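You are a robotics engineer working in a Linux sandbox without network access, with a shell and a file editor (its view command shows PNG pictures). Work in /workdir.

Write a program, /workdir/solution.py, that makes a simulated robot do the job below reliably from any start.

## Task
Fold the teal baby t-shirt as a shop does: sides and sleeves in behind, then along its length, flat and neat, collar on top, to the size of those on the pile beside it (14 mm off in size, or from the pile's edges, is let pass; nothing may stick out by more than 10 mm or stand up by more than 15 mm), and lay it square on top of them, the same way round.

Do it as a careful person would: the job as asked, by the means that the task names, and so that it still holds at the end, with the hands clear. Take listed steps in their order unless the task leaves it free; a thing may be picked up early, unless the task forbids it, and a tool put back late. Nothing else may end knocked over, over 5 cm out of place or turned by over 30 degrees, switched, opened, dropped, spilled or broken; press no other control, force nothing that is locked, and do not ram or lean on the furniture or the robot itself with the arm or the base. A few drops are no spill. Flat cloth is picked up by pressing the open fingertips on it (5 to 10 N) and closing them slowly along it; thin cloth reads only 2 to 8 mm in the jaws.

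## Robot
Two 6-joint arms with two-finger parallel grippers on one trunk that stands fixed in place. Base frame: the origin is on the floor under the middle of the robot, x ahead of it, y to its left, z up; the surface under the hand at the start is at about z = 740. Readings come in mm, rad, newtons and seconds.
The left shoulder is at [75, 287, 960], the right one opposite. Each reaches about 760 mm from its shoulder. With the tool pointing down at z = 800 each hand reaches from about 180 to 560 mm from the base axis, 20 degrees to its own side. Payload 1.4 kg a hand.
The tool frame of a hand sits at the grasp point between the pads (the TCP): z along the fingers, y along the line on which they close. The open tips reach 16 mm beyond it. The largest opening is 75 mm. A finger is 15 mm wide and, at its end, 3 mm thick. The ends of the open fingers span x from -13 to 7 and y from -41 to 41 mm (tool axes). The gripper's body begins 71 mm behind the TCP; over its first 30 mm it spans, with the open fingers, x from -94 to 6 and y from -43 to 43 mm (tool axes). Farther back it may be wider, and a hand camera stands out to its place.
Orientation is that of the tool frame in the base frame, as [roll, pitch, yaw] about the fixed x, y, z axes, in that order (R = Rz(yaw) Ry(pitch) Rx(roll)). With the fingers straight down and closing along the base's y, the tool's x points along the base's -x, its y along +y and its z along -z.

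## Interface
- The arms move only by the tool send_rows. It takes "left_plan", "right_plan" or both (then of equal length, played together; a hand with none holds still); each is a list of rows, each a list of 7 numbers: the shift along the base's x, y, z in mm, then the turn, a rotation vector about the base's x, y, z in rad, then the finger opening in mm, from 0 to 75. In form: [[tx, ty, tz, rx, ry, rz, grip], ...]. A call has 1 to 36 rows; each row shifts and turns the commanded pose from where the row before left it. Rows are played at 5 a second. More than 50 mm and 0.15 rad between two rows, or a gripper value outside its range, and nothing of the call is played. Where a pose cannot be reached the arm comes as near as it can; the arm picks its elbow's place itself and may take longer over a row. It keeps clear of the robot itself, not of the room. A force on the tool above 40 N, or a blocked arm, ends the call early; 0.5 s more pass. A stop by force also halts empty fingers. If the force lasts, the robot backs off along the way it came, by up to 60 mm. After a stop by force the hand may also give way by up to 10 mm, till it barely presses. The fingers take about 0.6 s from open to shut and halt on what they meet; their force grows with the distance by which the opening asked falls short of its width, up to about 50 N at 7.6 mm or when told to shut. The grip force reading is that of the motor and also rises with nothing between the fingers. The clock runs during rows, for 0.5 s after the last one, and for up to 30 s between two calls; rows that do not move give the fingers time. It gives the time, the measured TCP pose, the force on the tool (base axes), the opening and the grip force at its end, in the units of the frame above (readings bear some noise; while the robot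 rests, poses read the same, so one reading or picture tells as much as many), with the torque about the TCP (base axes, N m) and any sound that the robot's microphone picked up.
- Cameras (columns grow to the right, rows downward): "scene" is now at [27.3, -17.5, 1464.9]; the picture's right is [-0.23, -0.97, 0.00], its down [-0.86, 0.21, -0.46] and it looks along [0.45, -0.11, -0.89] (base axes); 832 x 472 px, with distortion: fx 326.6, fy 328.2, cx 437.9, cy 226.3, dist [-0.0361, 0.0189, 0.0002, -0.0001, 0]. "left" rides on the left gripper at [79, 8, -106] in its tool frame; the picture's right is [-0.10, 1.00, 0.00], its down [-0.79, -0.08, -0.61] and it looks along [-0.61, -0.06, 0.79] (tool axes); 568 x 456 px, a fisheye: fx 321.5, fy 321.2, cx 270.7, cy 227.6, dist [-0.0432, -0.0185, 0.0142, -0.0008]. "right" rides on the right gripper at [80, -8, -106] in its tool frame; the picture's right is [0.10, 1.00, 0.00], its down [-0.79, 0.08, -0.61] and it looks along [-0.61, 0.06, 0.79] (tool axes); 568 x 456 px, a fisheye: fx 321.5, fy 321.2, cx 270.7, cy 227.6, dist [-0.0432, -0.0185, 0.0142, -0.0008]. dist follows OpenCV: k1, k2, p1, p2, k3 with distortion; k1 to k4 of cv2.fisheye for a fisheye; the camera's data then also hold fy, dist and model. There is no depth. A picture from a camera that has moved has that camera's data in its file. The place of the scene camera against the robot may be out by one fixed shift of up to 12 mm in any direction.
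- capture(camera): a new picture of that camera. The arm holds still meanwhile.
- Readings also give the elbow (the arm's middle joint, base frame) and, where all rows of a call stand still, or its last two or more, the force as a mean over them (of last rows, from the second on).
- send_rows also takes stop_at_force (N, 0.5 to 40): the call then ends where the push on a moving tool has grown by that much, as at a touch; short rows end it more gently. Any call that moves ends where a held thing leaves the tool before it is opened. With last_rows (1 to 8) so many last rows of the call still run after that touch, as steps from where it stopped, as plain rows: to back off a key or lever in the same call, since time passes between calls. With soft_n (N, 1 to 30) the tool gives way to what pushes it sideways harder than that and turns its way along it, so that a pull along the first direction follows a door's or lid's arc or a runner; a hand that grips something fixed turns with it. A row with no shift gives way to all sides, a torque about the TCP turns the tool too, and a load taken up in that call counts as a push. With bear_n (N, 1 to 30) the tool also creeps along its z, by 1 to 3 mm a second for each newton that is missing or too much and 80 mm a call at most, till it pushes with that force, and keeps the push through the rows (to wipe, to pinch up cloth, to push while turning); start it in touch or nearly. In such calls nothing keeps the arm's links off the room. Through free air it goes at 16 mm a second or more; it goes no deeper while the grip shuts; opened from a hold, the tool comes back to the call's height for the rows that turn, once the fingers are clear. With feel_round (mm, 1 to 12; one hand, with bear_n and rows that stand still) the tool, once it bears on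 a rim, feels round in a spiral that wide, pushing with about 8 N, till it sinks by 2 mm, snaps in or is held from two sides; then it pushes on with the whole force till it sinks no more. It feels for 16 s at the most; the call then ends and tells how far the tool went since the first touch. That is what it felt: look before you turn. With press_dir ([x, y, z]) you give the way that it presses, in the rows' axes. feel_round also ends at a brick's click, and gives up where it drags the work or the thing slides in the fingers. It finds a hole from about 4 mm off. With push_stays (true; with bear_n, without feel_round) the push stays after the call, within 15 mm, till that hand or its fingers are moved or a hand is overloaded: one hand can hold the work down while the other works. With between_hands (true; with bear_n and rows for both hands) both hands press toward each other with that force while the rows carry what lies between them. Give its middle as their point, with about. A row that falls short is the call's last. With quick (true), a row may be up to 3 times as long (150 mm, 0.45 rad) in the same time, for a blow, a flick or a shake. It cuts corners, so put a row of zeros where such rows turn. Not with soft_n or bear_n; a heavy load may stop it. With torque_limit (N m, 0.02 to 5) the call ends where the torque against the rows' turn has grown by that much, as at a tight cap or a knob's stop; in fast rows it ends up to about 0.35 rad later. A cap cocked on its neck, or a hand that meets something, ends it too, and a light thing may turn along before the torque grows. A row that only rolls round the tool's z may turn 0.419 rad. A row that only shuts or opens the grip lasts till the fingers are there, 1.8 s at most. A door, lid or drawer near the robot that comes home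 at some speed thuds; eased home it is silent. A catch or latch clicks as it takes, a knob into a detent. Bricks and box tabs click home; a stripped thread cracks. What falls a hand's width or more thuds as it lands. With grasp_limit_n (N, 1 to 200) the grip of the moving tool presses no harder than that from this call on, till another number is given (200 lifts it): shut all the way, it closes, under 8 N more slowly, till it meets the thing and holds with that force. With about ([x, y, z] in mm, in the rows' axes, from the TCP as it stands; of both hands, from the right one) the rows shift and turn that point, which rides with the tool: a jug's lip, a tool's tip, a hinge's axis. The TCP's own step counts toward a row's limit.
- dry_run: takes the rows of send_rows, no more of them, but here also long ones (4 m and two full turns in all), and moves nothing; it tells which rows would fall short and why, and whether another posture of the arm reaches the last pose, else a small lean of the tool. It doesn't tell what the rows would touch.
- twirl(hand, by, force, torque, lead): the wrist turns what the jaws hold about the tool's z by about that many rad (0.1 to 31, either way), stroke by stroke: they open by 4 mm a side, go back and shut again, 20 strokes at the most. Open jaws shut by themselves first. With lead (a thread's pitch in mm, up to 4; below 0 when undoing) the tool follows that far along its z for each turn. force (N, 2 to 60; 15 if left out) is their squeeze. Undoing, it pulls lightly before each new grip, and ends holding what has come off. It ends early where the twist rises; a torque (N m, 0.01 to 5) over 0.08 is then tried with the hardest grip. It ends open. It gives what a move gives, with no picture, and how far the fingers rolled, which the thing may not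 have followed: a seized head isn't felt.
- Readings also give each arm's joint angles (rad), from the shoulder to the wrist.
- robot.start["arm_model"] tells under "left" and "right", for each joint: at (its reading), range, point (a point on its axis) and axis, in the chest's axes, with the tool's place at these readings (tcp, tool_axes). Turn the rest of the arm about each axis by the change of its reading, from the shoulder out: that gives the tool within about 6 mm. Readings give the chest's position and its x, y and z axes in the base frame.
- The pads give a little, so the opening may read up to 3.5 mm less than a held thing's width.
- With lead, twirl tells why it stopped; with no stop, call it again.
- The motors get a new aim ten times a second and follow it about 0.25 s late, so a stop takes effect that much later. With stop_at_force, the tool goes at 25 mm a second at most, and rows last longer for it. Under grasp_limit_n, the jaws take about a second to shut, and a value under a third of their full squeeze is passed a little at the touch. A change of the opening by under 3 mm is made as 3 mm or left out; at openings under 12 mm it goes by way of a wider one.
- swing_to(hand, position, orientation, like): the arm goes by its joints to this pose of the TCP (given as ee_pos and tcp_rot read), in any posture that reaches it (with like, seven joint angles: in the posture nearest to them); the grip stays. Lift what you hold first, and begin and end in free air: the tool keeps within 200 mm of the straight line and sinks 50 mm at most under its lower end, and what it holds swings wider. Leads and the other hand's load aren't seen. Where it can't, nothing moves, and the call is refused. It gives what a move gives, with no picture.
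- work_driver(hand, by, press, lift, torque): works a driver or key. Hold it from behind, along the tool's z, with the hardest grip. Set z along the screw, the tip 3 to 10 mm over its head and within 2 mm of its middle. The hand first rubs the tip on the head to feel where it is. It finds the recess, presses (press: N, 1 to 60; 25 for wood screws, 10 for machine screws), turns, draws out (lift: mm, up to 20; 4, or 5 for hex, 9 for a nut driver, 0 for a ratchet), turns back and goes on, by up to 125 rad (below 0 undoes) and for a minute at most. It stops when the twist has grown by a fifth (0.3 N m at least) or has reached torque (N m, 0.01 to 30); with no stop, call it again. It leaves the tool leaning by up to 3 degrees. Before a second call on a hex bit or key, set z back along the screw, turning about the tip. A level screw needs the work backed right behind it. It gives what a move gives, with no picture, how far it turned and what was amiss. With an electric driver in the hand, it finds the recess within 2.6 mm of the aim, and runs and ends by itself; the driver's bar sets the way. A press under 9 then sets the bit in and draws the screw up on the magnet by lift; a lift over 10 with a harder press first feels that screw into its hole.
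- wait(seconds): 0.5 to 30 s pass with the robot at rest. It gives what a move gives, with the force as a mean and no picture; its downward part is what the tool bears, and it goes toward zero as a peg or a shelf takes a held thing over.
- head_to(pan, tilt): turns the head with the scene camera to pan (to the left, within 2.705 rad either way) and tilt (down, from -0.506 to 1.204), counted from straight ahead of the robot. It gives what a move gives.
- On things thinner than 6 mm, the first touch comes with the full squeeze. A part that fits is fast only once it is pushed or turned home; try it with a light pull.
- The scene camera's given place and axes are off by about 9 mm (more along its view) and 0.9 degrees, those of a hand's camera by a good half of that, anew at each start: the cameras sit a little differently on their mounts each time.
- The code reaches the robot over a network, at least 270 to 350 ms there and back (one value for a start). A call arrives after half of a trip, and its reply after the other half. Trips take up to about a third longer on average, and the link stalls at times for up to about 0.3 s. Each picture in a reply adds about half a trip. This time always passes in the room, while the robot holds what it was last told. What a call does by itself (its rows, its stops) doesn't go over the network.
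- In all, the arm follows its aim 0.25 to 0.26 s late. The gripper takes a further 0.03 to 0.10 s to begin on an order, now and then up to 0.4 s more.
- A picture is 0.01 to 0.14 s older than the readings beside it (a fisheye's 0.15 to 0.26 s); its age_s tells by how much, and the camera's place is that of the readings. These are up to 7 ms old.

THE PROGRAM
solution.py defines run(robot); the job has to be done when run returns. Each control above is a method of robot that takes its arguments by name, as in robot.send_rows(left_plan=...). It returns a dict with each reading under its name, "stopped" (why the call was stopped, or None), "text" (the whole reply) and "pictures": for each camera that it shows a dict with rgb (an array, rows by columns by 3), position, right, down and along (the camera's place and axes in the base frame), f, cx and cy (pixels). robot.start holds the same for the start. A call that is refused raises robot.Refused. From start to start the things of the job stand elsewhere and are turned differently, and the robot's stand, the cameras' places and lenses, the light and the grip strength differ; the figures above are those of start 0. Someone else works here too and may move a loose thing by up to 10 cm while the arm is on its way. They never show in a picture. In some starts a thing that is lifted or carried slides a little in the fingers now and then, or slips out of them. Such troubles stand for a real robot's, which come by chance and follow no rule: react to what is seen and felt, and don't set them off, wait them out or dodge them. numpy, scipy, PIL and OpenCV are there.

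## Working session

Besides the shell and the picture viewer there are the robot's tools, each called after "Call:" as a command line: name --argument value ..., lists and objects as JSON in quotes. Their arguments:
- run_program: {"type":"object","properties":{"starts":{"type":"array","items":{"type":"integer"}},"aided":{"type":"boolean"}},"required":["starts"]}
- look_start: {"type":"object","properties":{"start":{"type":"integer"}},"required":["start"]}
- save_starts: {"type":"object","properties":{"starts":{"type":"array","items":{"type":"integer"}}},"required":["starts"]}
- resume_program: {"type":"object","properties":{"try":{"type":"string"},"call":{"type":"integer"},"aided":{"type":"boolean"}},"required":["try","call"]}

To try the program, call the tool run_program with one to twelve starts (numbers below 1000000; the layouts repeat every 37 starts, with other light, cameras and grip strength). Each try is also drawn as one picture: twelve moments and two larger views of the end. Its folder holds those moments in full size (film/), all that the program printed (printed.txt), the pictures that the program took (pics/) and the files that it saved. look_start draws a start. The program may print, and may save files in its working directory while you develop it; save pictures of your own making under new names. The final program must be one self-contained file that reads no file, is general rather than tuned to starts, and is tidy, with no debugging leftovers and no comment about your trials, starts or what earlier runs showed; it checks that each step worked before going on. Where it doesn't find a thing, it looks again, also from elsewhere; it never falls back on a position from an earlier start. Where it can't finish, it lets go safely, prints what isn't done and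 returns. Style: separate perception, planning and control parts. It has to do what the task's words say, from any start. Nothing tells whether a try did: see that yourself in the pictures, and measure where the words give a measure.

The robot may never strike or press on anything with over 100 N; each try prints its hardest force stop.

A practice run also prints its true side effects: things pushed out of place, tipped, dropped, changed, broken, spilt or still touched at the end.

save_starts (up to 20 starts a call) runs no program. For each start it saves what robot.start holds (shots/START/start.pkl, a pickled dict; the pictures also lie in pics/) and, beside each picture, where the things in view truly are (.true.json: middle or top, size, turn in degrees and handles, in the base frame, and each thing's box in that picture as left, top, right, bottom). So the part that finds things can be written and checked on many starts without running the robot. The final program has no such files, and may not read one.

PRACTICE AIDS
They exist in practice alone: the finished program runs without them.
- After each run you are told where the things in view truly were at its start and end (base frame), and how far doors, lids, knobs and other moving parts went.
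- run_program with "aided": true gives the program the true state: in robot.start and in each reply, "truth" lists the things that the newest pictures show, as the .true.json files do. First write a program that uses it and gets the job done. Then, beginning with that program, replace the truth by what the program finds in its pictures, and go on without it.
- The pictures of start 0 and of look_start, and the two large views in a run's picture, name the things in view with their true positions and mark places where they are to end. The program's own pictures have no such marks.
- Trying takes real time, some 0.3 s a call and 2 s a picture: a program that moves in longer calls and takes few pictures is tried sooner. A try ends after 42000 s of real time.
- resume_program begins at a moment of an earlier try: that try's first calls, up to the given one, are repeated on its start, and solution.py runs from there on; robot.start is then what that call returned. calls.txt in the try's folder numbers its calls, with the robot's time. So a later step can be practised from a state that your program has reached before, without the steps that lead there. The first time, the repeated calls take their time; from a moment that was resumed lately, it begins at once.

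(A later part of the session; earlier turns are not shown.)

```bash
cd /workdir/dev; ls; wc -l a_geom.py b_see.py c_kin.py d_plan.py e_ctl.py z_dbg.py j_job.py; cat fake.py
```

```text
a_geom.py
all.sh
b_see.py
c_kin.py
cal.pkl
cal.py
cal2.pkl
cal2.py
cal3.py
cal4.pkl
cal4.py
cal5.pkl
cal5.py
cal6.py
cal7.pkl
cal7.py
cal8.py
cam.py
d_plan.py
e1.py
e2.py
e3.py
e4.py
e_ctl.py
ed.py
fake.py
fit3.py
fit4.py
fitcol.py
fitcol2.py
fres.py
j_job.py
kin.py
layouts.json
lg.sh
lib.py
m.png
m1.png
m2.png
mk.sh
old10
old11
old2
old3
old4
old5
old6
old7
old8
old9
old_c_kin12.py
old_d_plan12.py
old_exp11.py
old_exp12.py
old_exp8.py
old_exp9.py
r1.sh
s10.py
s11.py
s12.py
s13.py
s14.py
s15.py
s16.py
s2.py
s3.py
s4.py
s5.py
s6.py
s7.py
s8.py
s9.py
show.py
six.py
st.py
summ.py
t.py
t10.py
t11.py
t12.py
t13.py
t14.py
t15.py
t16.py
t17.py
t18.py
t19.py
t2.py
t20.py
t21.py
t22.py
t23.py
t24.py
t25.py
t26.py
t27.py
t28.py
t29.py
t3.py
t4.py
t5.py
t6.py
t7.py
t8.py
t9.py
v.py
x_cal.py
x_exp.py
x_pin.py
x_probe.py
x_probe2.py
x_res.py
x_turn.py
z_dbg.py
z_lay.py
z_var.py
  178 a_geom.py
  386 b_see.py
  184 c_kin.py
  238 d_plan.py
  149 e_ctl.py
   47 z_dbg.py
  278 j_job.py
 1460 total
"""Kinematic stand-in with crude cloth and pictures: checks row limits, reach, and that the program runs through."""
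from lib import *
import sys
Rot=Rotation
class Refused(Exception): pass
def cloud(shape):
    lo=shape.min(0);m=np.zeros((np.ptp(shape,axis=0)+2).astype(int)[::-1],np.uint8);cv2.fillPoly(m,[np.round(shape-lo).astype(np.int32)],1)
    return np.argwhere(m)[:,::-1]+lo
class Fake:
    Refused=Refused
    def __init__(s,i):
        s.start=start(i);s.l=l=LAY[i]
        s.start['truth']=json.load(open(f'/workdir/shots/{i}/pics/000_scene.true.json'))['things']
        s.r=dict(s.start); s.t=0
        s.p={h:np.array(s.r[h+'_ee_pos']) for h in HANDS};s.R={h:Rot.from_euler('xyz',s.r[h+'_tcp_rot']) for h in s.p};s.g={h:75 for h in s.p}
        s.c=Frame(l['hem'],l['ang']).world(cloud(SHIRT));s.y=Frame(l['pile'],l['pang']).world(cloud(FOLDED));s.hold={};s.let=[];s.z=3;s.folds=0;s.worst=(99,)
        s.cal=Calibration(np.random.default_rng(i).normal(size=36)*.8);s.room=Room(l['pivot'][0]+337,l['pivot'][1]+75,s.cal.errors);s.calls=0;s.hook=None
    def rp(s,h): return Pose(s.p[h]+s.R[h].as_matrix()@TIP,tool_angles(s.R[h].as_matrix()),s.g[h])
    def tp(s,h): return convert(s.cal.errors[h].real,[s.rp(h)])[0]
    def tip(s,h): return s.tp(h).tip
    def out(s):
        r=dict(s.r);r['time_s']=s.t;r['text']='';r['stopped']=None;s.calls+=1
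        for h in s.p: r[h+'_ee_pos']=s.p[h]+[0,0,max(742-s.tip(h)[2],0)];r[h+'_tcp_rot']=s.R[h].as_euler('xyz');r[h+'_opening']=max(s.g[h],6.5 if h in s.hold else 0);r[h+'_force']=[0,0,0]
        if s.hook: s.hook(s)
        return r
    def cloth(s,was,yaws,bear):
        tips={h:s.tip(h) for h in HANDS}
        for h,t in tips.items():
            if s.g[h]<1 and h not in s.hold and t[2]<800 and np.linalg.norm(s.c-t[:2],axis=1).min()<10: s.hold[h]=dict(at=t[:2].copy(),high=False)
        for h,k in s.hold.items(): k['high']|=tips[h][2]>770
        pr=[h for h in bear if s.g[h]>71 and s.c.size and np.linalg.norm(s.c-tips[h][:2],axis=1).min()<5]
        if pr:
            h=pr[0];dy=wrapped(tool_angles(s.R[h].as_matrix())[0]-yaws[h]);s.c=Frame(was[h][:2]+.97*(tips[h]-was[h])[:2],dy/1.065).world(s.c-was[h][:2])
        if s.folds==3 and s.hold:
            if s.hold['left']['high'] and s.g['left']<1:
                s.c=Frame(tips['left'],s.l['pang']).world(cloud(np.array([(-76,25),(-76,-137),(98,-137),(98,25.)])));s.z=54
        elif len(s.hold)==2:
            b=np.mean([tips[h] for h in HANDS],0);a=np.mean([k['at'] for k in s.hold.values()],0)
            if s.folds==2:
                u=heading(s.l['ang']);H=b[2]-740;d=(b[:2]-a)@u-55*(H/124)**2
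                if d<0 and 'top' not in s.hold['left']:
                    s.c+=d*u
                    for k in s.hold.values(): k['at']+=d*u
                if H>120 and np.linalg.norm(tips['left']-was['left'])<.1: s.hold['left']['top']=1
            if max(s.g.values())<1 and all(k['high'] and tips[h][2]<772 for h,k in s.hold.items()):
                c=s.hold['left'].setdefault('c0',s.c);b=b[:2];g=3.5 if s.folds<2 else 20
                n=unit(b-a);d=(c-(a+b)/2)@n+g*(s.folds<2);s.c=c-2*np.minimum(d,0)[:,None]*n+(d<0)[:,None]*7*n*np.minimum(-d/15,1)[:,None]*(s.folds<2)
                if s.folds>=2: s.c=Frame(b,np.arctan2(*(tips['left']-tips['right'])[1::-1])-np.pi/2).world(cloud(np.array([(28,81),(28,-81),(-148,-81),(-148,81.)])*[1 if s.folds==2 or tips['left'][0]>380 else -1,1]));s.z=14
        done=[h for h in s.hold if s.g[h]>8]
        if done:
            if s.folds<4: s.folds+=s.hold[done[0]]['high']
            else: s.let+=done
            for h in done: del s.hold[h]
    def send_rows(s,left_plan=None,right_plan=None,**k):
        q=3 if k.get('quick') else 1
        if left_plan and right_plan: assert len(left_plan)==len(right_plan)
        n=len(left_plan or right_plan);assert 1<=n<=36
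        for j in range(n):
            was={h:s.tip(h) for h in HANDS};yaws={h:tool_angles(s.R[h].as_matrix())[0] for h in HANDS}
            for h,pl in(('left',left_plan),('right',right_plan)):
                if pl is None: continue
                r=pl[j];assert np.linalg.norm(r[:3])<=50*q and np.linalg.norm(r[3:6])<=.15*q and 0<=r[6]<=75,(h,r)
                s.p[h]=s.p[h]+r[:3];s.R[h]=Rot.from_rotvec(r[3:6])*s.R[h];s.g[h]=r[6]
            if k.get('stop_at_force') and any(pl and s.tip(h)[2]-abs(s.R[h].as_matrix()[2,1])*s.g[h]/2<742 for h,pl in(('left',left_plan),('right',right_plan))):
                s.t+=j*.2+.85;return dict(s.out(),stopped='touch')
            s.cloth(was,yaws,[h for h,pl in(('left',left_plan),('right',right_plan)) if pl and k.get('bear_n')])
            a=s.room.spare({h:(s.tip(h)[None],s.tp(h).angles[None]) for h in HANDS})[:,0]
            names=[h[0]+m for h in HANDS for m in('Reach','Furn','Table','Body','Fold')]+['AA','AA','HH']
            a[[2,7]]=99 if k else a[[2,7]]+14;s.worst=min(s.worst,(round(a.min()),names[a.argmin()],round(s.t),j))
        if k.get('bear_n'):
            for h,pl in(('left',left_plan),('right',right_plan)):
                if pl: s.p[h][2]+=736+(s.z>50)*50-s.tip(h)[2]+abs(s.R[h].as_matrix()[2,1])*s.g[h]/2
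        s.t+=n*.2+.85;return s.out()
    def head_to(s,**k): s.t+=1.5;return s.out()
    def wait(s,seconds): s.t+=seconds;return s.out()
    def capture(s,camera):
        s.t+=.4;p=dict(s.start['pictures'][camera]);p['dist']=np.zeros(5)
        if camera=='scene':
            a=np.array([np.cos(.2)*np.cos(1.05),np.sin(.2)*np.cos(1.05),-np.sin(1.05)]);r=np.array([np.sin(.2),-np.cos(.2),0]);p.update(along=a,right=r,down=np.cross(a,r),position=np.array([28,0,1465.]))
        else:
            R=s.R[camera].as_matrix();k=SIDE[camera]
            r=unit([-.1*k,.995,0]);a=unit([-.61,-.0613*k,.79]);p.update(position=s.p[camera]+R@[79,8*k,-106],right=R@r,down=R@np.cross(a,r),along=R@a)
        stated=dict(p);v=s.cal.view(Sighting(camera,View(p),s.rp(camera) if camera in HANDS else None));p.update(position=v.place,right=v.axes[0],down=v.axes[1],along=v.axes[2])
        H,W=p['rgb'].shape[:2];u,v=np.meshgrid((np.arange(W)-p['cx'])/p['f'],(np.arange(H)-p['cy'])/p['fy'])
        if camera!='scene': r=np.hypot(u,v)+1e-9;u,v=u*np.tan(r)/r,v*np.tan(r)/r
        d=p['along']+u[...,None]*p['right']+v[...,None]*p['down'];im=np.full((H,W,3),120,np.uint8)
        def hit(z): return p['position'][:2]+d[...,:2]*((740+z-p['position'][2])/np.minimum(d[...,2],-1e-3))[...,None]
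        x=hit(0);im[(x[...,0]<s.room.far)&(x[...,1]>s.room.right)&(x[...,1]<s.room.right+750)]=(135,100,72)
        for pts,z,c in((s.y,32,(140,118,48)),(s.c,s.z,(30,80,80))):
            m=np.zeros((1400,1400),np.uint8);q=np.round(pts+[0,500]).astype(int).clip(0,1399);m[q[:,1],q[:,0]]=1;m=cv2.morphologyEx(m,cv2.MORPH_CLOSE,np.ones((3,3),np.uint8))
            im[cv2.remap(m,(hit(z)+[0,500]).astype(np.float32),None,cv2.INTER_NEAREST)>0]=c
        if camera=='scene': im[hit(122)[...,0]<157]=35
        else:
            for k in(1,-1): cv2.fillPoly(im,[np.round(project(p,s.tp(camera).tcp+np.array([(x,k*(s.g[camera]/2+y),z) for x,y,z in[(6,0,11),(6,2.5,11),(6,25,-55),(-8,0,-50)]])@s.tp(camera).axes.T)).astype(np.int32)],(50,50,50))
        p=dict(stated,rgb=im)
        return dict(pictures={camera:p},truth=s.start['truth'],stopped=None,text='')
if __name__=='__main__':
    for i in sys.argv[1:]:
        os.makedirs('/tmp/fk/'+i,exist_ok=True);os.chdir('/tmp/fk/'+i);os.system('rm -f snap*')
        g={};exec(compile(open('/workdir/solution.py').read(),'/workdir/solution.py','exec'),g);f=Fake(int(i));t0=time.process_time();g['run'](f)
        P=Frame(f.l['pile'],f.l['pang']);q=P.local(f.c)
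        print(i,'t %.0f cpu %.0f'%(f.t,time.process_time()-t0),'worst',f.worst,'box',q.min(0).round(),q.max(0).round(),flush=True)
```

```bash
cd /workdir/dev; cat j_job.py
```

```text
# ----------------------------------------------------------------------------------------------------- the job

class Job:
    """frame: where the shirt lies. shape: its outline in that frame when it was last seen whole."""

    def __init__(self, robot):
        self.arms, self.eyes = Arms(robot), Eyes(robot)
        self.frame, self.shape = Frame((0, 0), 0), SHIRT
        self.crease = CREASE.copy()
        self.pile = None
        self.scoops = list(SCOOPS)

    def steps(self):
        return [("finding the shirt", self.survey),
                ("making room for the hands", self.make_room),
                ("folding in the left side", lambda: self.fold_side("left")),
                ("folding in the right side", lambda: self.fold_side("right")),
                ("folding the shirt along its length", self.fold_length),
                ("laying the shirt face up on the pile", self.lay_on_pile),
                ("patting the shirt flat", self.pat_flat),
                ("matching the pile's size and edges", self.inspect)]

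    def attempt(self, step):
        for tries_left in (2, 1, 0):
            try:
                return step()
            except Again as reason:
                DBG.p('AGAIN', reason)  # DEV
                if not tries_left:
                    raise Trouble(reason) from reason
                self.arms.back_off()

    # Looking

    def locate(self, height=4):
        """Finds the shirt as it was last left, wherever it now lies."""
        DBG.tag = 'locate'  # DEV
        patch = self.eyes.shirt(height)
        fit = place_shape(self.shape, patch, self.frame.angle)
        DBG.p('locate', self.frame.local(fit.frame.origin), fit.frame.angle / DEG, round(100 * fit.share))  # DEV
        if fit.share < 0.6:
            raise Trouble("the shirt does not lie as it should")
        self.frame, self.shape = fit.frame, fit.frame.local(patch.outline)
        return patch

    def follow(self, height, unchanged, guess=None, reach=25):
        """Follows the shirt by that part of its rim which has kept its shape, while the arms hide some of it."""
        patch, guess = self.eyes.shirt(height), guess or self.frame
        fit = match(self.shape, patch.rim(unchanged(*guess.local(patch.points).T)), guess, reach, 0.14)
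        DBG.p('follow', DBG.tag, self.frame.local(fit.frame.origin), (fit.frame.angle - self.frame.angle) / DEG, round(100 * fit.share))  # DEV
        self.frame = fit.frame if fit.share > 0.6 else guess
        return patch

    def survey(self):
        """Finds the shirt and the table, and from the hands' pictures of the shirt where the hands really are."""
        arms, eyes = self.arms, self.eyes
        arms.park()
        DBG.tag = 'start'  # DEV
        frame, edges = eyes.flat_shirt()
        arms.room = Room(*edges, arms.room.errors, 30)
        sightings = [eyes.sighting("scene")]
        DBG.tag = 'cal'  # DEV
        for hand in HANDS:
            for lookout in LOOKOUTS:
                path = plan_lookout(arms.room, hand, arms.aim, frame, lookout)
                if path and arms.play({hand: path[1:] + path[-1:] * 2}):
                    sightings.append(eyes.sighting(hand, arms.read(hand)))
            arms.park([hand])
        calibration, share = calibrate(sightings, frame)
        DBG.p('CALIBRATED', len(sightings), round(100 * share), *[e.turns / DEG for e in calibration.errors.values()])  # DEV
        if share < 0.85 or min(sum(s.camera == hand for s in sightings) for hand in HANDS) < 3:
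            raise Again("the pictures of the shirt do not agree")
        eyes.calibration = calibration
        DBG.tag = 'start'  # DEV
        self.frame, edges = eyes.flat_shirt()
        arms.room = Room(*edges, calibration.errors)
        DBG.p('room', edges, self.frame.origin, self.frame.angle / DEG)  # DEV

    # Taking hold

    def take(self, grabs, attempts=3):
        """Each hand pinches, deeper each time, until its jaws read enough cloth."""
        arms, empty = self.arms, grabs
        arms.hover({h: grab.closing()[0] for h, grab in grabs.items()}, 26)
        DBG.tag = 'hover'  # DEV
        if self.eyes.sees_change():
            raise Again("the shirt or the pile has been moved")
        for attempt in range(attempts):
            arms.pinch(empty)
            DBG.pinched(self, empty, attempt)  # DEV
            empty = {h: grab for h, grab in empty.items()
                     if not grab.cloth.holds * (1 - 0.15 * attempt) <= arms.opening(h) < 20}
            if not empty:
                return
            for grab in empty.values():
                grab.bite_deeper()
            arms.move({h: grab.letting_go(arms.aim[h]) for h, grab in empty.items()})
        raise NoHold("the fingers get no hold of the cloth")

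    # Folding

    def fold_side(self, side):
        arms, k = self.arms, SIDE[side]
        self.locate()

        def other_side(u, v):
            return k * v < 45

        loose, holds = self.crease + [5, 8], side_holds(side, self.shape)
        if not holds:
            return
        paths = arms.plan(side_moves(side, self.frame, holds, loose), 28, 45)
        grabs = {h: Grab(self.frame.world(uv), -k * self.frame.v, paths[h][0].angles, self.frame.world(self.shape), SINGLE)
                 for h, uv in holds.items()}
        self.take(grabs)
        DBG.tag = 'pinched'  # DEV
        self.follow(4, other_side)
        arms.carry(arms.plan(side_moves(side, self.frame, holds, loose, arms.aim), 24))
        DBG.tag = 'held'  # DEV
        before = self.frame
        excess = self.follow(4, other_side).crease(self.frame, side) - self.crease
        DBG.p('HELD', side, 'wish', self.crease, 'excess', excess, [arms.opening(h) for h in grabs])  # DEV
        arms.play(arms.plan(tightening_moves(side, before, self.frame, excess, {h: arms.aim[h] for h in holds}), 10))
        arms.release(grabs, 22, 22)
        DBG.tag = 'folded'  # DEV
        patch = self.follow(4, other_side)
        self.shape, crease = self.frame.local(patch.outline), patch.crease(self.frame, side)
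        DBG.p('FOLDED', side, crease, 'max', (k * self.shape[:, 1]).max())  # DEV
        if (k * self.shape[:, 1]).max() > 110:
            raise Again("the side has not stayed folded")
        self.crease = np.clip(CREASE - np.nan_to_num(crease - CREASE), CREASE - 6, CREASE + 5)

    def make_room(self):
        """A hem close to the robot leaves the hands no room: the shirt is drawn away by its shoulders."""
        self.locate()
        arms, frame = self.arms, self.frame
        too_near = min(NEAREST_HEM, arms.room.far - 395) - frame.world([[0, 70], [0, -70]])[:, 0].min()
        if too_near > 8:
            spots = {h: at_height(frame.world([290, SIDE[h] * 85]), 5) for h in HANDS}
            arms.press_along({h: pressing_track(spot, frame.angle, too_near * frame.u) for h, spot in spots.items()}, 4)
            arms.park()
            DBG.p('SLID', too_near)  # DEV

    def fold_length(self):
        """The hem is lifted, which draws the collar into reach, and laid over to it."""
        arms = self.arms
        patch = self.locate()
        frame = self.frame = match(STRIP, patch.rim(), self.frame, 20, 0.1).frame
        self.shape = frame.local(patch.outline)
        holds = hem_holds(self.shape)
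        stances = arms.plan(hem_stances(frame, holds), hover=47)
        grabs = {h: Grab(frame.world(holds[h]), frame.u, stances[h][0].angles, frame.world(self.shape), HEM) for h in HANDS}
        self.take(grabs)
        holds = {h: frame.local(grab.spot) for h, grab in grabs.items()}
        back = frame.world([HEM.bite, 0])[0] - 255
        tops = {h: at_height(frame.world(uv + [-back, 2 * SIDE[h]]), 124) for h, uv in holds.items()}
        arms.carry(arms.plan(end_lifts(frame, arms.aim, tops), 30))
        DBG.tag = 'drawn'  # DEV
        self.follow(4, lambda u, v: u > 200, Frame(frame.world([-back - 55, 0]), frame.angle), 50)
        goals = {h: HEM_GOAL + [-u, v + 4 * SIDE[h]] for h, (u, v) in holds.items()}
        run = HEM_GOAL[0] / 2 - HEM.bite
        arms.carry(arms.plan(end_lays(self.frame, arms.aim, goals, run, 0.9 * run, 15), 32, 20))
        arms.settle(HANDS)
        DBG.look(self, 'hemheld')  # DEV
        arms.release(grabs, 26, 22)
        self.find_packet()

    # Stacking

    def find_packet(self):
        """Finds the folded shirt on the table, and checks its size."""
        DBG.tag = 'packet'  # DEV
        self.frame, self.shape = self.eyes.packet(0, self.frame.angle)
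        size = np.ptp(self.shape, axis=0)
        DBG.p('PACKET', self.frame.origin, self.frame.angle / DEG, size)  # DEV
        if size[0] > 320:
            raise Again("the hem has not stayed folded over")
        if abs(size - PILE_SIZE).max() > 35:
            raise Trouble("the shirt has not come out at the size of the pile")

    def bring_alongside(self):
        """Slides the folded shirt until it lies square beside the pile."""
        arms, hand, goal = self.arms, "left", beside(self.pile)
        for slack in (1, 1.5, 2):
            DBG.p('ASTRAY', goal.local(self.frame.origin), (self.frame.angle - goal.angle) / DEG)  # DEV
            if (abs(goal.local(self.frame.origin)) < slack * np.array([4, 12])).all() \
                    and abs(goal.angle - self.frame.angle) < slack * 3 * DEG:
                return
            arms.press_along({hand: sliding_track(self.frame, goal)}, 4)
            arms.park([hand])
            DBG.tag = 'slid'  # DEV
            self.frame, self.shape = self.eyes.packet(0, goal.angle, self.shape)
        DBG.p('ASTRAY', goal.local(self.frame.origin), (self.frame.angle - goal.angle) / DEG)  # DEV
        if np.linalg.norm(goal.local(self.frame.origin)) > 30:
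            raise Again("the folded shirt does not slide under the fingers")

    def lay_on_pile(self):
        arms, hand, scoop = self.arms, "left", self.scoops[0]
        DBG.tag = 'pile'  # DEV
        self.pile = self.eyes.pile()
        DBG.p('PILE', self.pile.origin, self.pile.angle / DEG)  # DEV
        self.find_packet()
        self.bring_alongside()
        packet = self.frame
        path = plan_roll(arms.room, arms.aim, packet, self.shape, self.pile, scoop)
        DBG.spare(arms.room, {hand: path}); DBG.p('ROLL', len(path), *[np.round((path[k].angles - [self.pile.angle, 0, 0]) / DEG) for k in (0, len(path) // 2, int(.66 * len(path)), -1)], np.ptp(self.shape[abs(self.shape[:, 0] - BALANCE) < 30, 1]))  # DEV
        grab = Grab(packet.world(side_hold(self.shape, scoop)), packet.v, path[0].angles, packet.world(self.shape), scoop.cloth)
        try:
            self.take({hand: grab}, attempts=1)
            self.roll({hand: grab}, path)
        except NoHold:
            self.scoops = self.scoops[1:] or self.scoops
            raise
        self.square_up(hand, scoop)
        arms.release({hand: grab}, 30, scoop.depth + 8)

    def roll(self, grabs, path):
        """Lifts the held edge, and goes on over the pile only if no layer has dropped out of the jaws."""
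        arms, (hand,), lifted = self.arms, grabs, int(0.3 * len(path))
        before = arms.opening(hand)
        arms.carry({hand: [arms.aim[hand]] + path[1:lifted + 1]})
        DBG.p('LIFTED', before, arms.opening(hand))  # DEV
        if arms.opening(hand) < min(0.7 * before, 4.5):
            arms.move({hand: path[lifted:0:-1] + [path[0].moved(6 * UP)]})
            arms.release(grabs, 30, 30)
            raise NoHold("a layer of the shirt slips out of the fingers")
        arms.carry({hand: path[lifted:]})

    def square_up(self, hand, scoop):
        arms, goal = self.arms, Frame(self.pile.world(HELD_GOAL.origin), self.pile.angle + HELD_GOAL.angle)
        for moves_left in (2, 1, 0):
            DBG.tag = 'flipheld'  # DEV
            lying = self.eyes.held_on_pile(goal, arms.aim[hand].tip, scoop.depth)
            DBG.p('HOLDING', lying.origin, lying.angle / DEG, goal.local(arms.aim[hand].tip), arms.opening(hand))  # DEV
            if not moves_left or (abs(lying.origin[0]) < 5 and lying.origin[1] > -3.5 and lying.angle > -4 * DEG):
                return
            arms.carry(arms.plan({hand: squaring_move(arms.aim[hand], goal, lying)}, 12))

    def pat_flat(self):
        arms, hand = self.arms, "left"
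        DBG.tag = 'laid'  # DEV
        lying, _ = self.eyes.packet(PILE_TOP, self.pile.angle)
        DBG.p('LAID', self.pile.local(lying.origin), (lying.angle - self.pile.angle) / DEG, np.ptp(_, axis=0))  # DEV
        if np.linalg.norm(self.pile.local(lying.origin)) > 50:
            raise Trouble("the shirt does not lie on the pile")
        for uv in PATS:
            spot = at_height(lying.world(uv), PILE_TOP + 11)
            arms.press_along({hand: pressing_track(spot, lying.angle, opening=40)}, 6)

    def inspect(self):
        arms, hand = self.arms, "left"
        path = arms.plan({hand: overview_move(arms.aim[hand], self.pile)})[hand]
        arms.move({hand: path[1:] + path[-1:] * 2})
        DBG.tag = 'top'  # DEV
        outline = self.eyes.from_above(hand, arms.read(hand), self.pile)
        arms.park([hand])
        low, high = outline.min(0), outline.max(0)
        off = abs(np.array([high - low - PILE_SIZE, high - PILE_SIZE / 2, low + PILE_SIZE / 2])).max()
        DBG.p('FINAL', low, high, 'off', off); DBG.look(self, 'laid')  # DEV
        if off > TOLERANCE:
            raise Trouble(f"it lies on the pile, but {off:.0f} mm off in size or from the edges")


def run(robot):
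    DBG.begin(robot)  # DEV
    job = Job(robot)
    steps = job.steps()
    for done, (_, step) in enumerate(steps):
        try:
            job.attempt(step)
        except Exception as reason:
            import traceback; DBG.p('GIVE UP', reason, '' if isinstance(reason, Trouble) else traceback.format_exc())  # DEV
            job.arms.back_off()
            print(f"Not done: {', '.join(name for name, _ in steps[done:])} ({reason}).")
            return
    print("The shirt is folded and lies on the pile.")
```

```bash
cd /workdir/dev; cat a_geom.py; cat z_dbg.py
```

```text
"""Folds a baby t-shirt as a shop does and lays it on the pile beside it.

The shirt lies face down with its collar away from the robot. The hands first look at it to learn where they really
are. They fold in one side, then the other, and bring the hem over to the collar. The left hand slides the folded shirt
beside the pile, scoops up its right edge and rolls it over onto the pile, which turns it face up. It then draws the
shirt square, pats it flat and looks at the result from above.
Lengths are in mm, angles in rad.
"""
import time  # DEV
from collections import namedtuple
from copy import copy

import cv2
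import numpy as np
from scipy.ndimage import gaussian_filter1d, map_coordinates, minimum_filter1d
from scipy.optimize import least_squares
from scipy.spatial.transform import Rotation
from scipy.stats import theilslopes

# ---------------------------------------------------------------------------------------------------- geometry

HANDS = ("left", "right")
SIDE = {"left": 1.0, "right": -1.0}
UP = np.array([0.0, 0.0, 1.0])
TABLE_Z = 740.0
PILE_TOP = 40.0
TIP = np.array([2.0, 0.0, 16.0])
DEG = np.pi / 180
FINGERS_DOWN = np.diag([-1.0, 1.0, -1.0])


class Trouble(Exception):
    """The job cannot go on."""


class Again(Trouble):
    """A step did not work, but may be begun anew."""


class NoHold(Again):
    """The jaws have not got, or not kept, all the cloth that they should."""


def other(hand):
    return "right" if hand == "left" else "left"


def unit(v):
    return np.asarray(v, float) / np.maximum(np.linalg.norm(v, axis=-1, keepdims=True), 1e-9)


def dot(a, b):
    return (a * b).sum(-1, keepdims=True)


def level(xy):
    return np.array([xy[0], xy[1], 0.0])


def heading(angle):
    return np.array([np.cos(angle), np.sin(angle)])


def wrapped(angle):
    return (angle + np.pi) % (2 * np.pi) - np.pi


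def closing_line(angles):
    return heading(angles[0] + np.pi / 2)


def at_height(xy, height):
    return np.array([xy[0], xy[1], TABLE_Z + height])


def tool_axes(angles):
    """angles: yaw, lean, tilt. Fingers down, leant forward about the closing line, tilted left, then turned."""
    turns = np.asarray(angles, float)[..., [1, 2, 0]] * [-1, 1, 1]
    return Rotation.from_euler("yxz", turns).as_matrix() @ FINGERS_DOWN


def tool_angles(axes):
    return Rotation.from_matrix(axes @ FINGERS_DOWN).as_euler("yxz")[[2, 0, 1]] * [1, -1, 1]


def turn_between(a, b):
    return Rotation.from_matrix(b @ a.T).as_rotvec()


class Frame:
    """A place and heading on the table: u runs toward the collar, v to the left."""

    def __init__(self, origin, angle):
        self.origin, self.angle = np.array(origin[:2], float), float(angle)
        self.u, self.v = heading(angle), heading(angle + np.pi / 2)

    def turned(self, uv):
        uv = np.asarray(uv, float)
        return uv[..., :1] * self.u + uv[..., 1:2] * self.v

    def world(self, uv):
        return self.origin + self.turned(uv)

    def local(self, xy):
        d = np.asarray(xy, float)[..., :2] - self.origin
        return np.stack([d @ self.u, d @ self.v], -1)


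class Pose:
    """The point between the fingertips, the tool's angles and the opening."""

    def __init__(self, tip, angles, grip):
        self.tip, self.angles, self.grip = np.array(tip, float), np.array(angles, float), float(grip)
        self.axes = tool_axes(self.angles)

    @property
    def tcp(self):
        return self.tip - self.axes @ TIP

    def moved(self, shift=(0, 0, 0), grip=None):
        return Pose(self.tip + shift, self.angles, self.grip if grip is None else grip)

    def toward(self, goal, share):
        return Pose(*(a + share * (b - a) for a, b in
                      ((self.tip, goal.tip), (self.angles, goal.angles), (self.grip, goal.grip))))


SHOULDER = {"left": np.array([60.0, 300.0, 960.0]), "right": np.array([60.0, -300.0, 960.0])}
UPPER_ARM, FOREARM = 264.0, 252.3


def slope(v, out):
    return np.arctan2(v[:, 2:], dot(v, out))


def arm_chain(hand, tips, axes):
    """For many poses of the tool: the directions of the six joints' axes from the shoulder out, and a point on each."""
    x, z = axes[:, :, 0], axes[:, :, 2]
    knuckle = tips - axes @ TIP - 44 * x - 169.9 * z
    out = unit((knuckle - SHOULDER[hand]) * [1, 1, 0])
    across = np.cross(UP, out)
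    link = unit(z - dot(z, across) * across)
    wrist, shoulder = knuckle - 70.4 * link, SHOULDER[hand] + 20 * out
    span = np.linalg.norm(wrist - shoulder, axis=1, keepdims=True)
    rise = slope(wrist - shoulder, out) + np.arccos(
        np.clip((UPPER_ARM ** 2 + span ** 2 - FOREARM ** 2) / (2 * UPPER_ARM * span), -1, 1))
    elbow = shoulder + UPPER_ARM * (np.cos(rise) * out + np.sin(rise) * UP)
    return (np.stack([UP + 0 * out, across, across, across, np.cross(across, link), z], 1),
            np.stack([shoulder - 20 * out, shoulder, elbow, wrist, knuckle, knuckle], 1))


def turned_joints(hand, tips, axes, turns):
    """The poses that the tool takes if every joint turns on by so much."""
    directions, points = arm_chain(hand, tips, axes)
    steps = Rotation.from_rotvec((directions * turns[:, None]).reshape(-1, 3)).as_matrix().reshape(-1, 6, 3, 3)
    for k in reversed(range(6)):
        tips = points[:, k] + np.einsum("nij,nj->ni", steps[:, k], tips - points[:, k])
        axes = steps[:, k] @ axes
    return tips, axes


class ArmError:
    """How an arm really stands against its readings: an offset of each joint, and a shift of the whole."""

    def __init__(self, hand, turns, shift):
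        self.hand, self.turns, self.shift = hand, turns, shift

    def real(self, tips, axes):
        tips, axes = turned_joints(self.hand, tips, axes, self.turns)
        return tips + self.shift, axes

    def read(self, tips, axes):
        return turned_joints(self.hand, tips - self.shift, axes, -self.turns)


def convert(mapping, poses):
    tips, axes = mapping(np.array([p.tip for p in poses]), np.array([p.axes for p in poses]))
    return [Pose(tip, tool_angles(turned), p.grip) for tip, turned, p in zip(tips, axes, poses)]


class Dbg:
    def __init__(s):
        s.f = open('log.txt', 'w'); s.t0 = time.time(); s.n = 0; s.arms = None; s.tag = ''; s.calls = 0
    def p(s, *a):
        print(*[np.round(x, 1) if isinstance(x, (np.ndarray, float)) else x for x in a], file=s.f, flush=True)
    def begin(s, robot):
        if 'VARY' in globals(): VARY(robot)
    def call(s, arms, paths, options):
        r = arms.reading
        out = '  t%.1f w%.0f n%d %s' % (r['time_s'], time.time() - s.t0, max(map(len, paths.values())), ','.join(options)[:4])
        for h in paths:
            m = arms.real(h, arms.read(h)); a = arms.aim[h]
            out += ' |%s tip %s err %s r%s F %s op %.1f' % (h[0], m.tip.round(0), (m.tip - a.tip).round(1), (turn_between(a.axes, m.axes) / DEG).round(0), np.round(r[h + '_force']), arms.opening(h))
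        stop = r['stopped'] or ''
        print(out.replace('. ', ' ').replace('.]', ']').replace('  ', ' '), 'touch' if 'as much as was asked' in stop else stop and 'STOP ' + stop, file=s.f, flush=True)
        extra = [l for l in r['text'].split('\n') if 'reach' in l]
        if extra: s.p('   REACH', str(extra)[:300])
    def spare(s, room, paths):
        a = room.spare({h: (np.array([q.tip for q in p]), np.array([q.angles for q in p])) for h, p in paths.items()})
        i, j = np.unravel_index(a.argmin(), a.shape)
        names = [h[0] + n for h in paths for n in ('Reach', 'Furn', 'Table', 'Body', 'Fold')] + ['AA', 'AA', 'HH']
        if a.min() < 1: s.p('   SPARE', round(a.min()), names[i], '%d/%d' % (j, a.shape[1]), s.tag)
        return paths
    def snap(s, robot, cam):
        import pickle
        r = robot.capture(camera=cam); s.n += 1
        with open('snap_%02d_%s_%s.pkl' % (s.n, s.tag, cam), 'wb') as f:
            pickle.dump(dict(pic=r['pictures'][cam], truth=r.get('truth'), reading={k: v for k, v in (s.arms.reading if s.arms else {}).items() if k not in ('pictures', 'text', 'truth')}), f)
        t = {x['name'].split()[x['name'].startswith('folded')]: x for x in r.get('truth') or []}
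        s.last = t.get('teal')
        if cam == 'scene' and 'teal' in t and 'yellow' in t:
            s.p('   TRUE', s.tag, str([t['teal'].get(k) for k in ('centre', 'top_z', 'neck')]).replace('.0', ''), 'pile', str(t['yellow']['centre'][:2] + [t['yellow']['yaw'] + 90]).replace('.0', ''))
        return r
    def look(s, job, tag, cam='scene'):
        s.tag = tag; s.snap(job.arms.robot, cam)
    def pinched(s, job, grabs, attempt):
        for h, g in grabs.items():
            s.p('PINCH', h, attempt, job.arms.opening(h), 'yaw', round(g.yaw / DEG), 'lean', round(g.lean / DEG), 'tilt', round(g.tilt / DEG), 'open', g.opening, 'z', job.arms.real(h, job.arms.read(h)).tip[2] - TABLE_Z)
            if job.arms.opening(h) < g.cloth.holds or g.cloth.bite > 30: s.look(job, 'shut', h)
    def top(s, v, P):
        import pickle
        pickle.dump((v.place, v.axes, P.origin, P.angle), open('topview.pkl', 'wb'))


DBG = Dbg()
```

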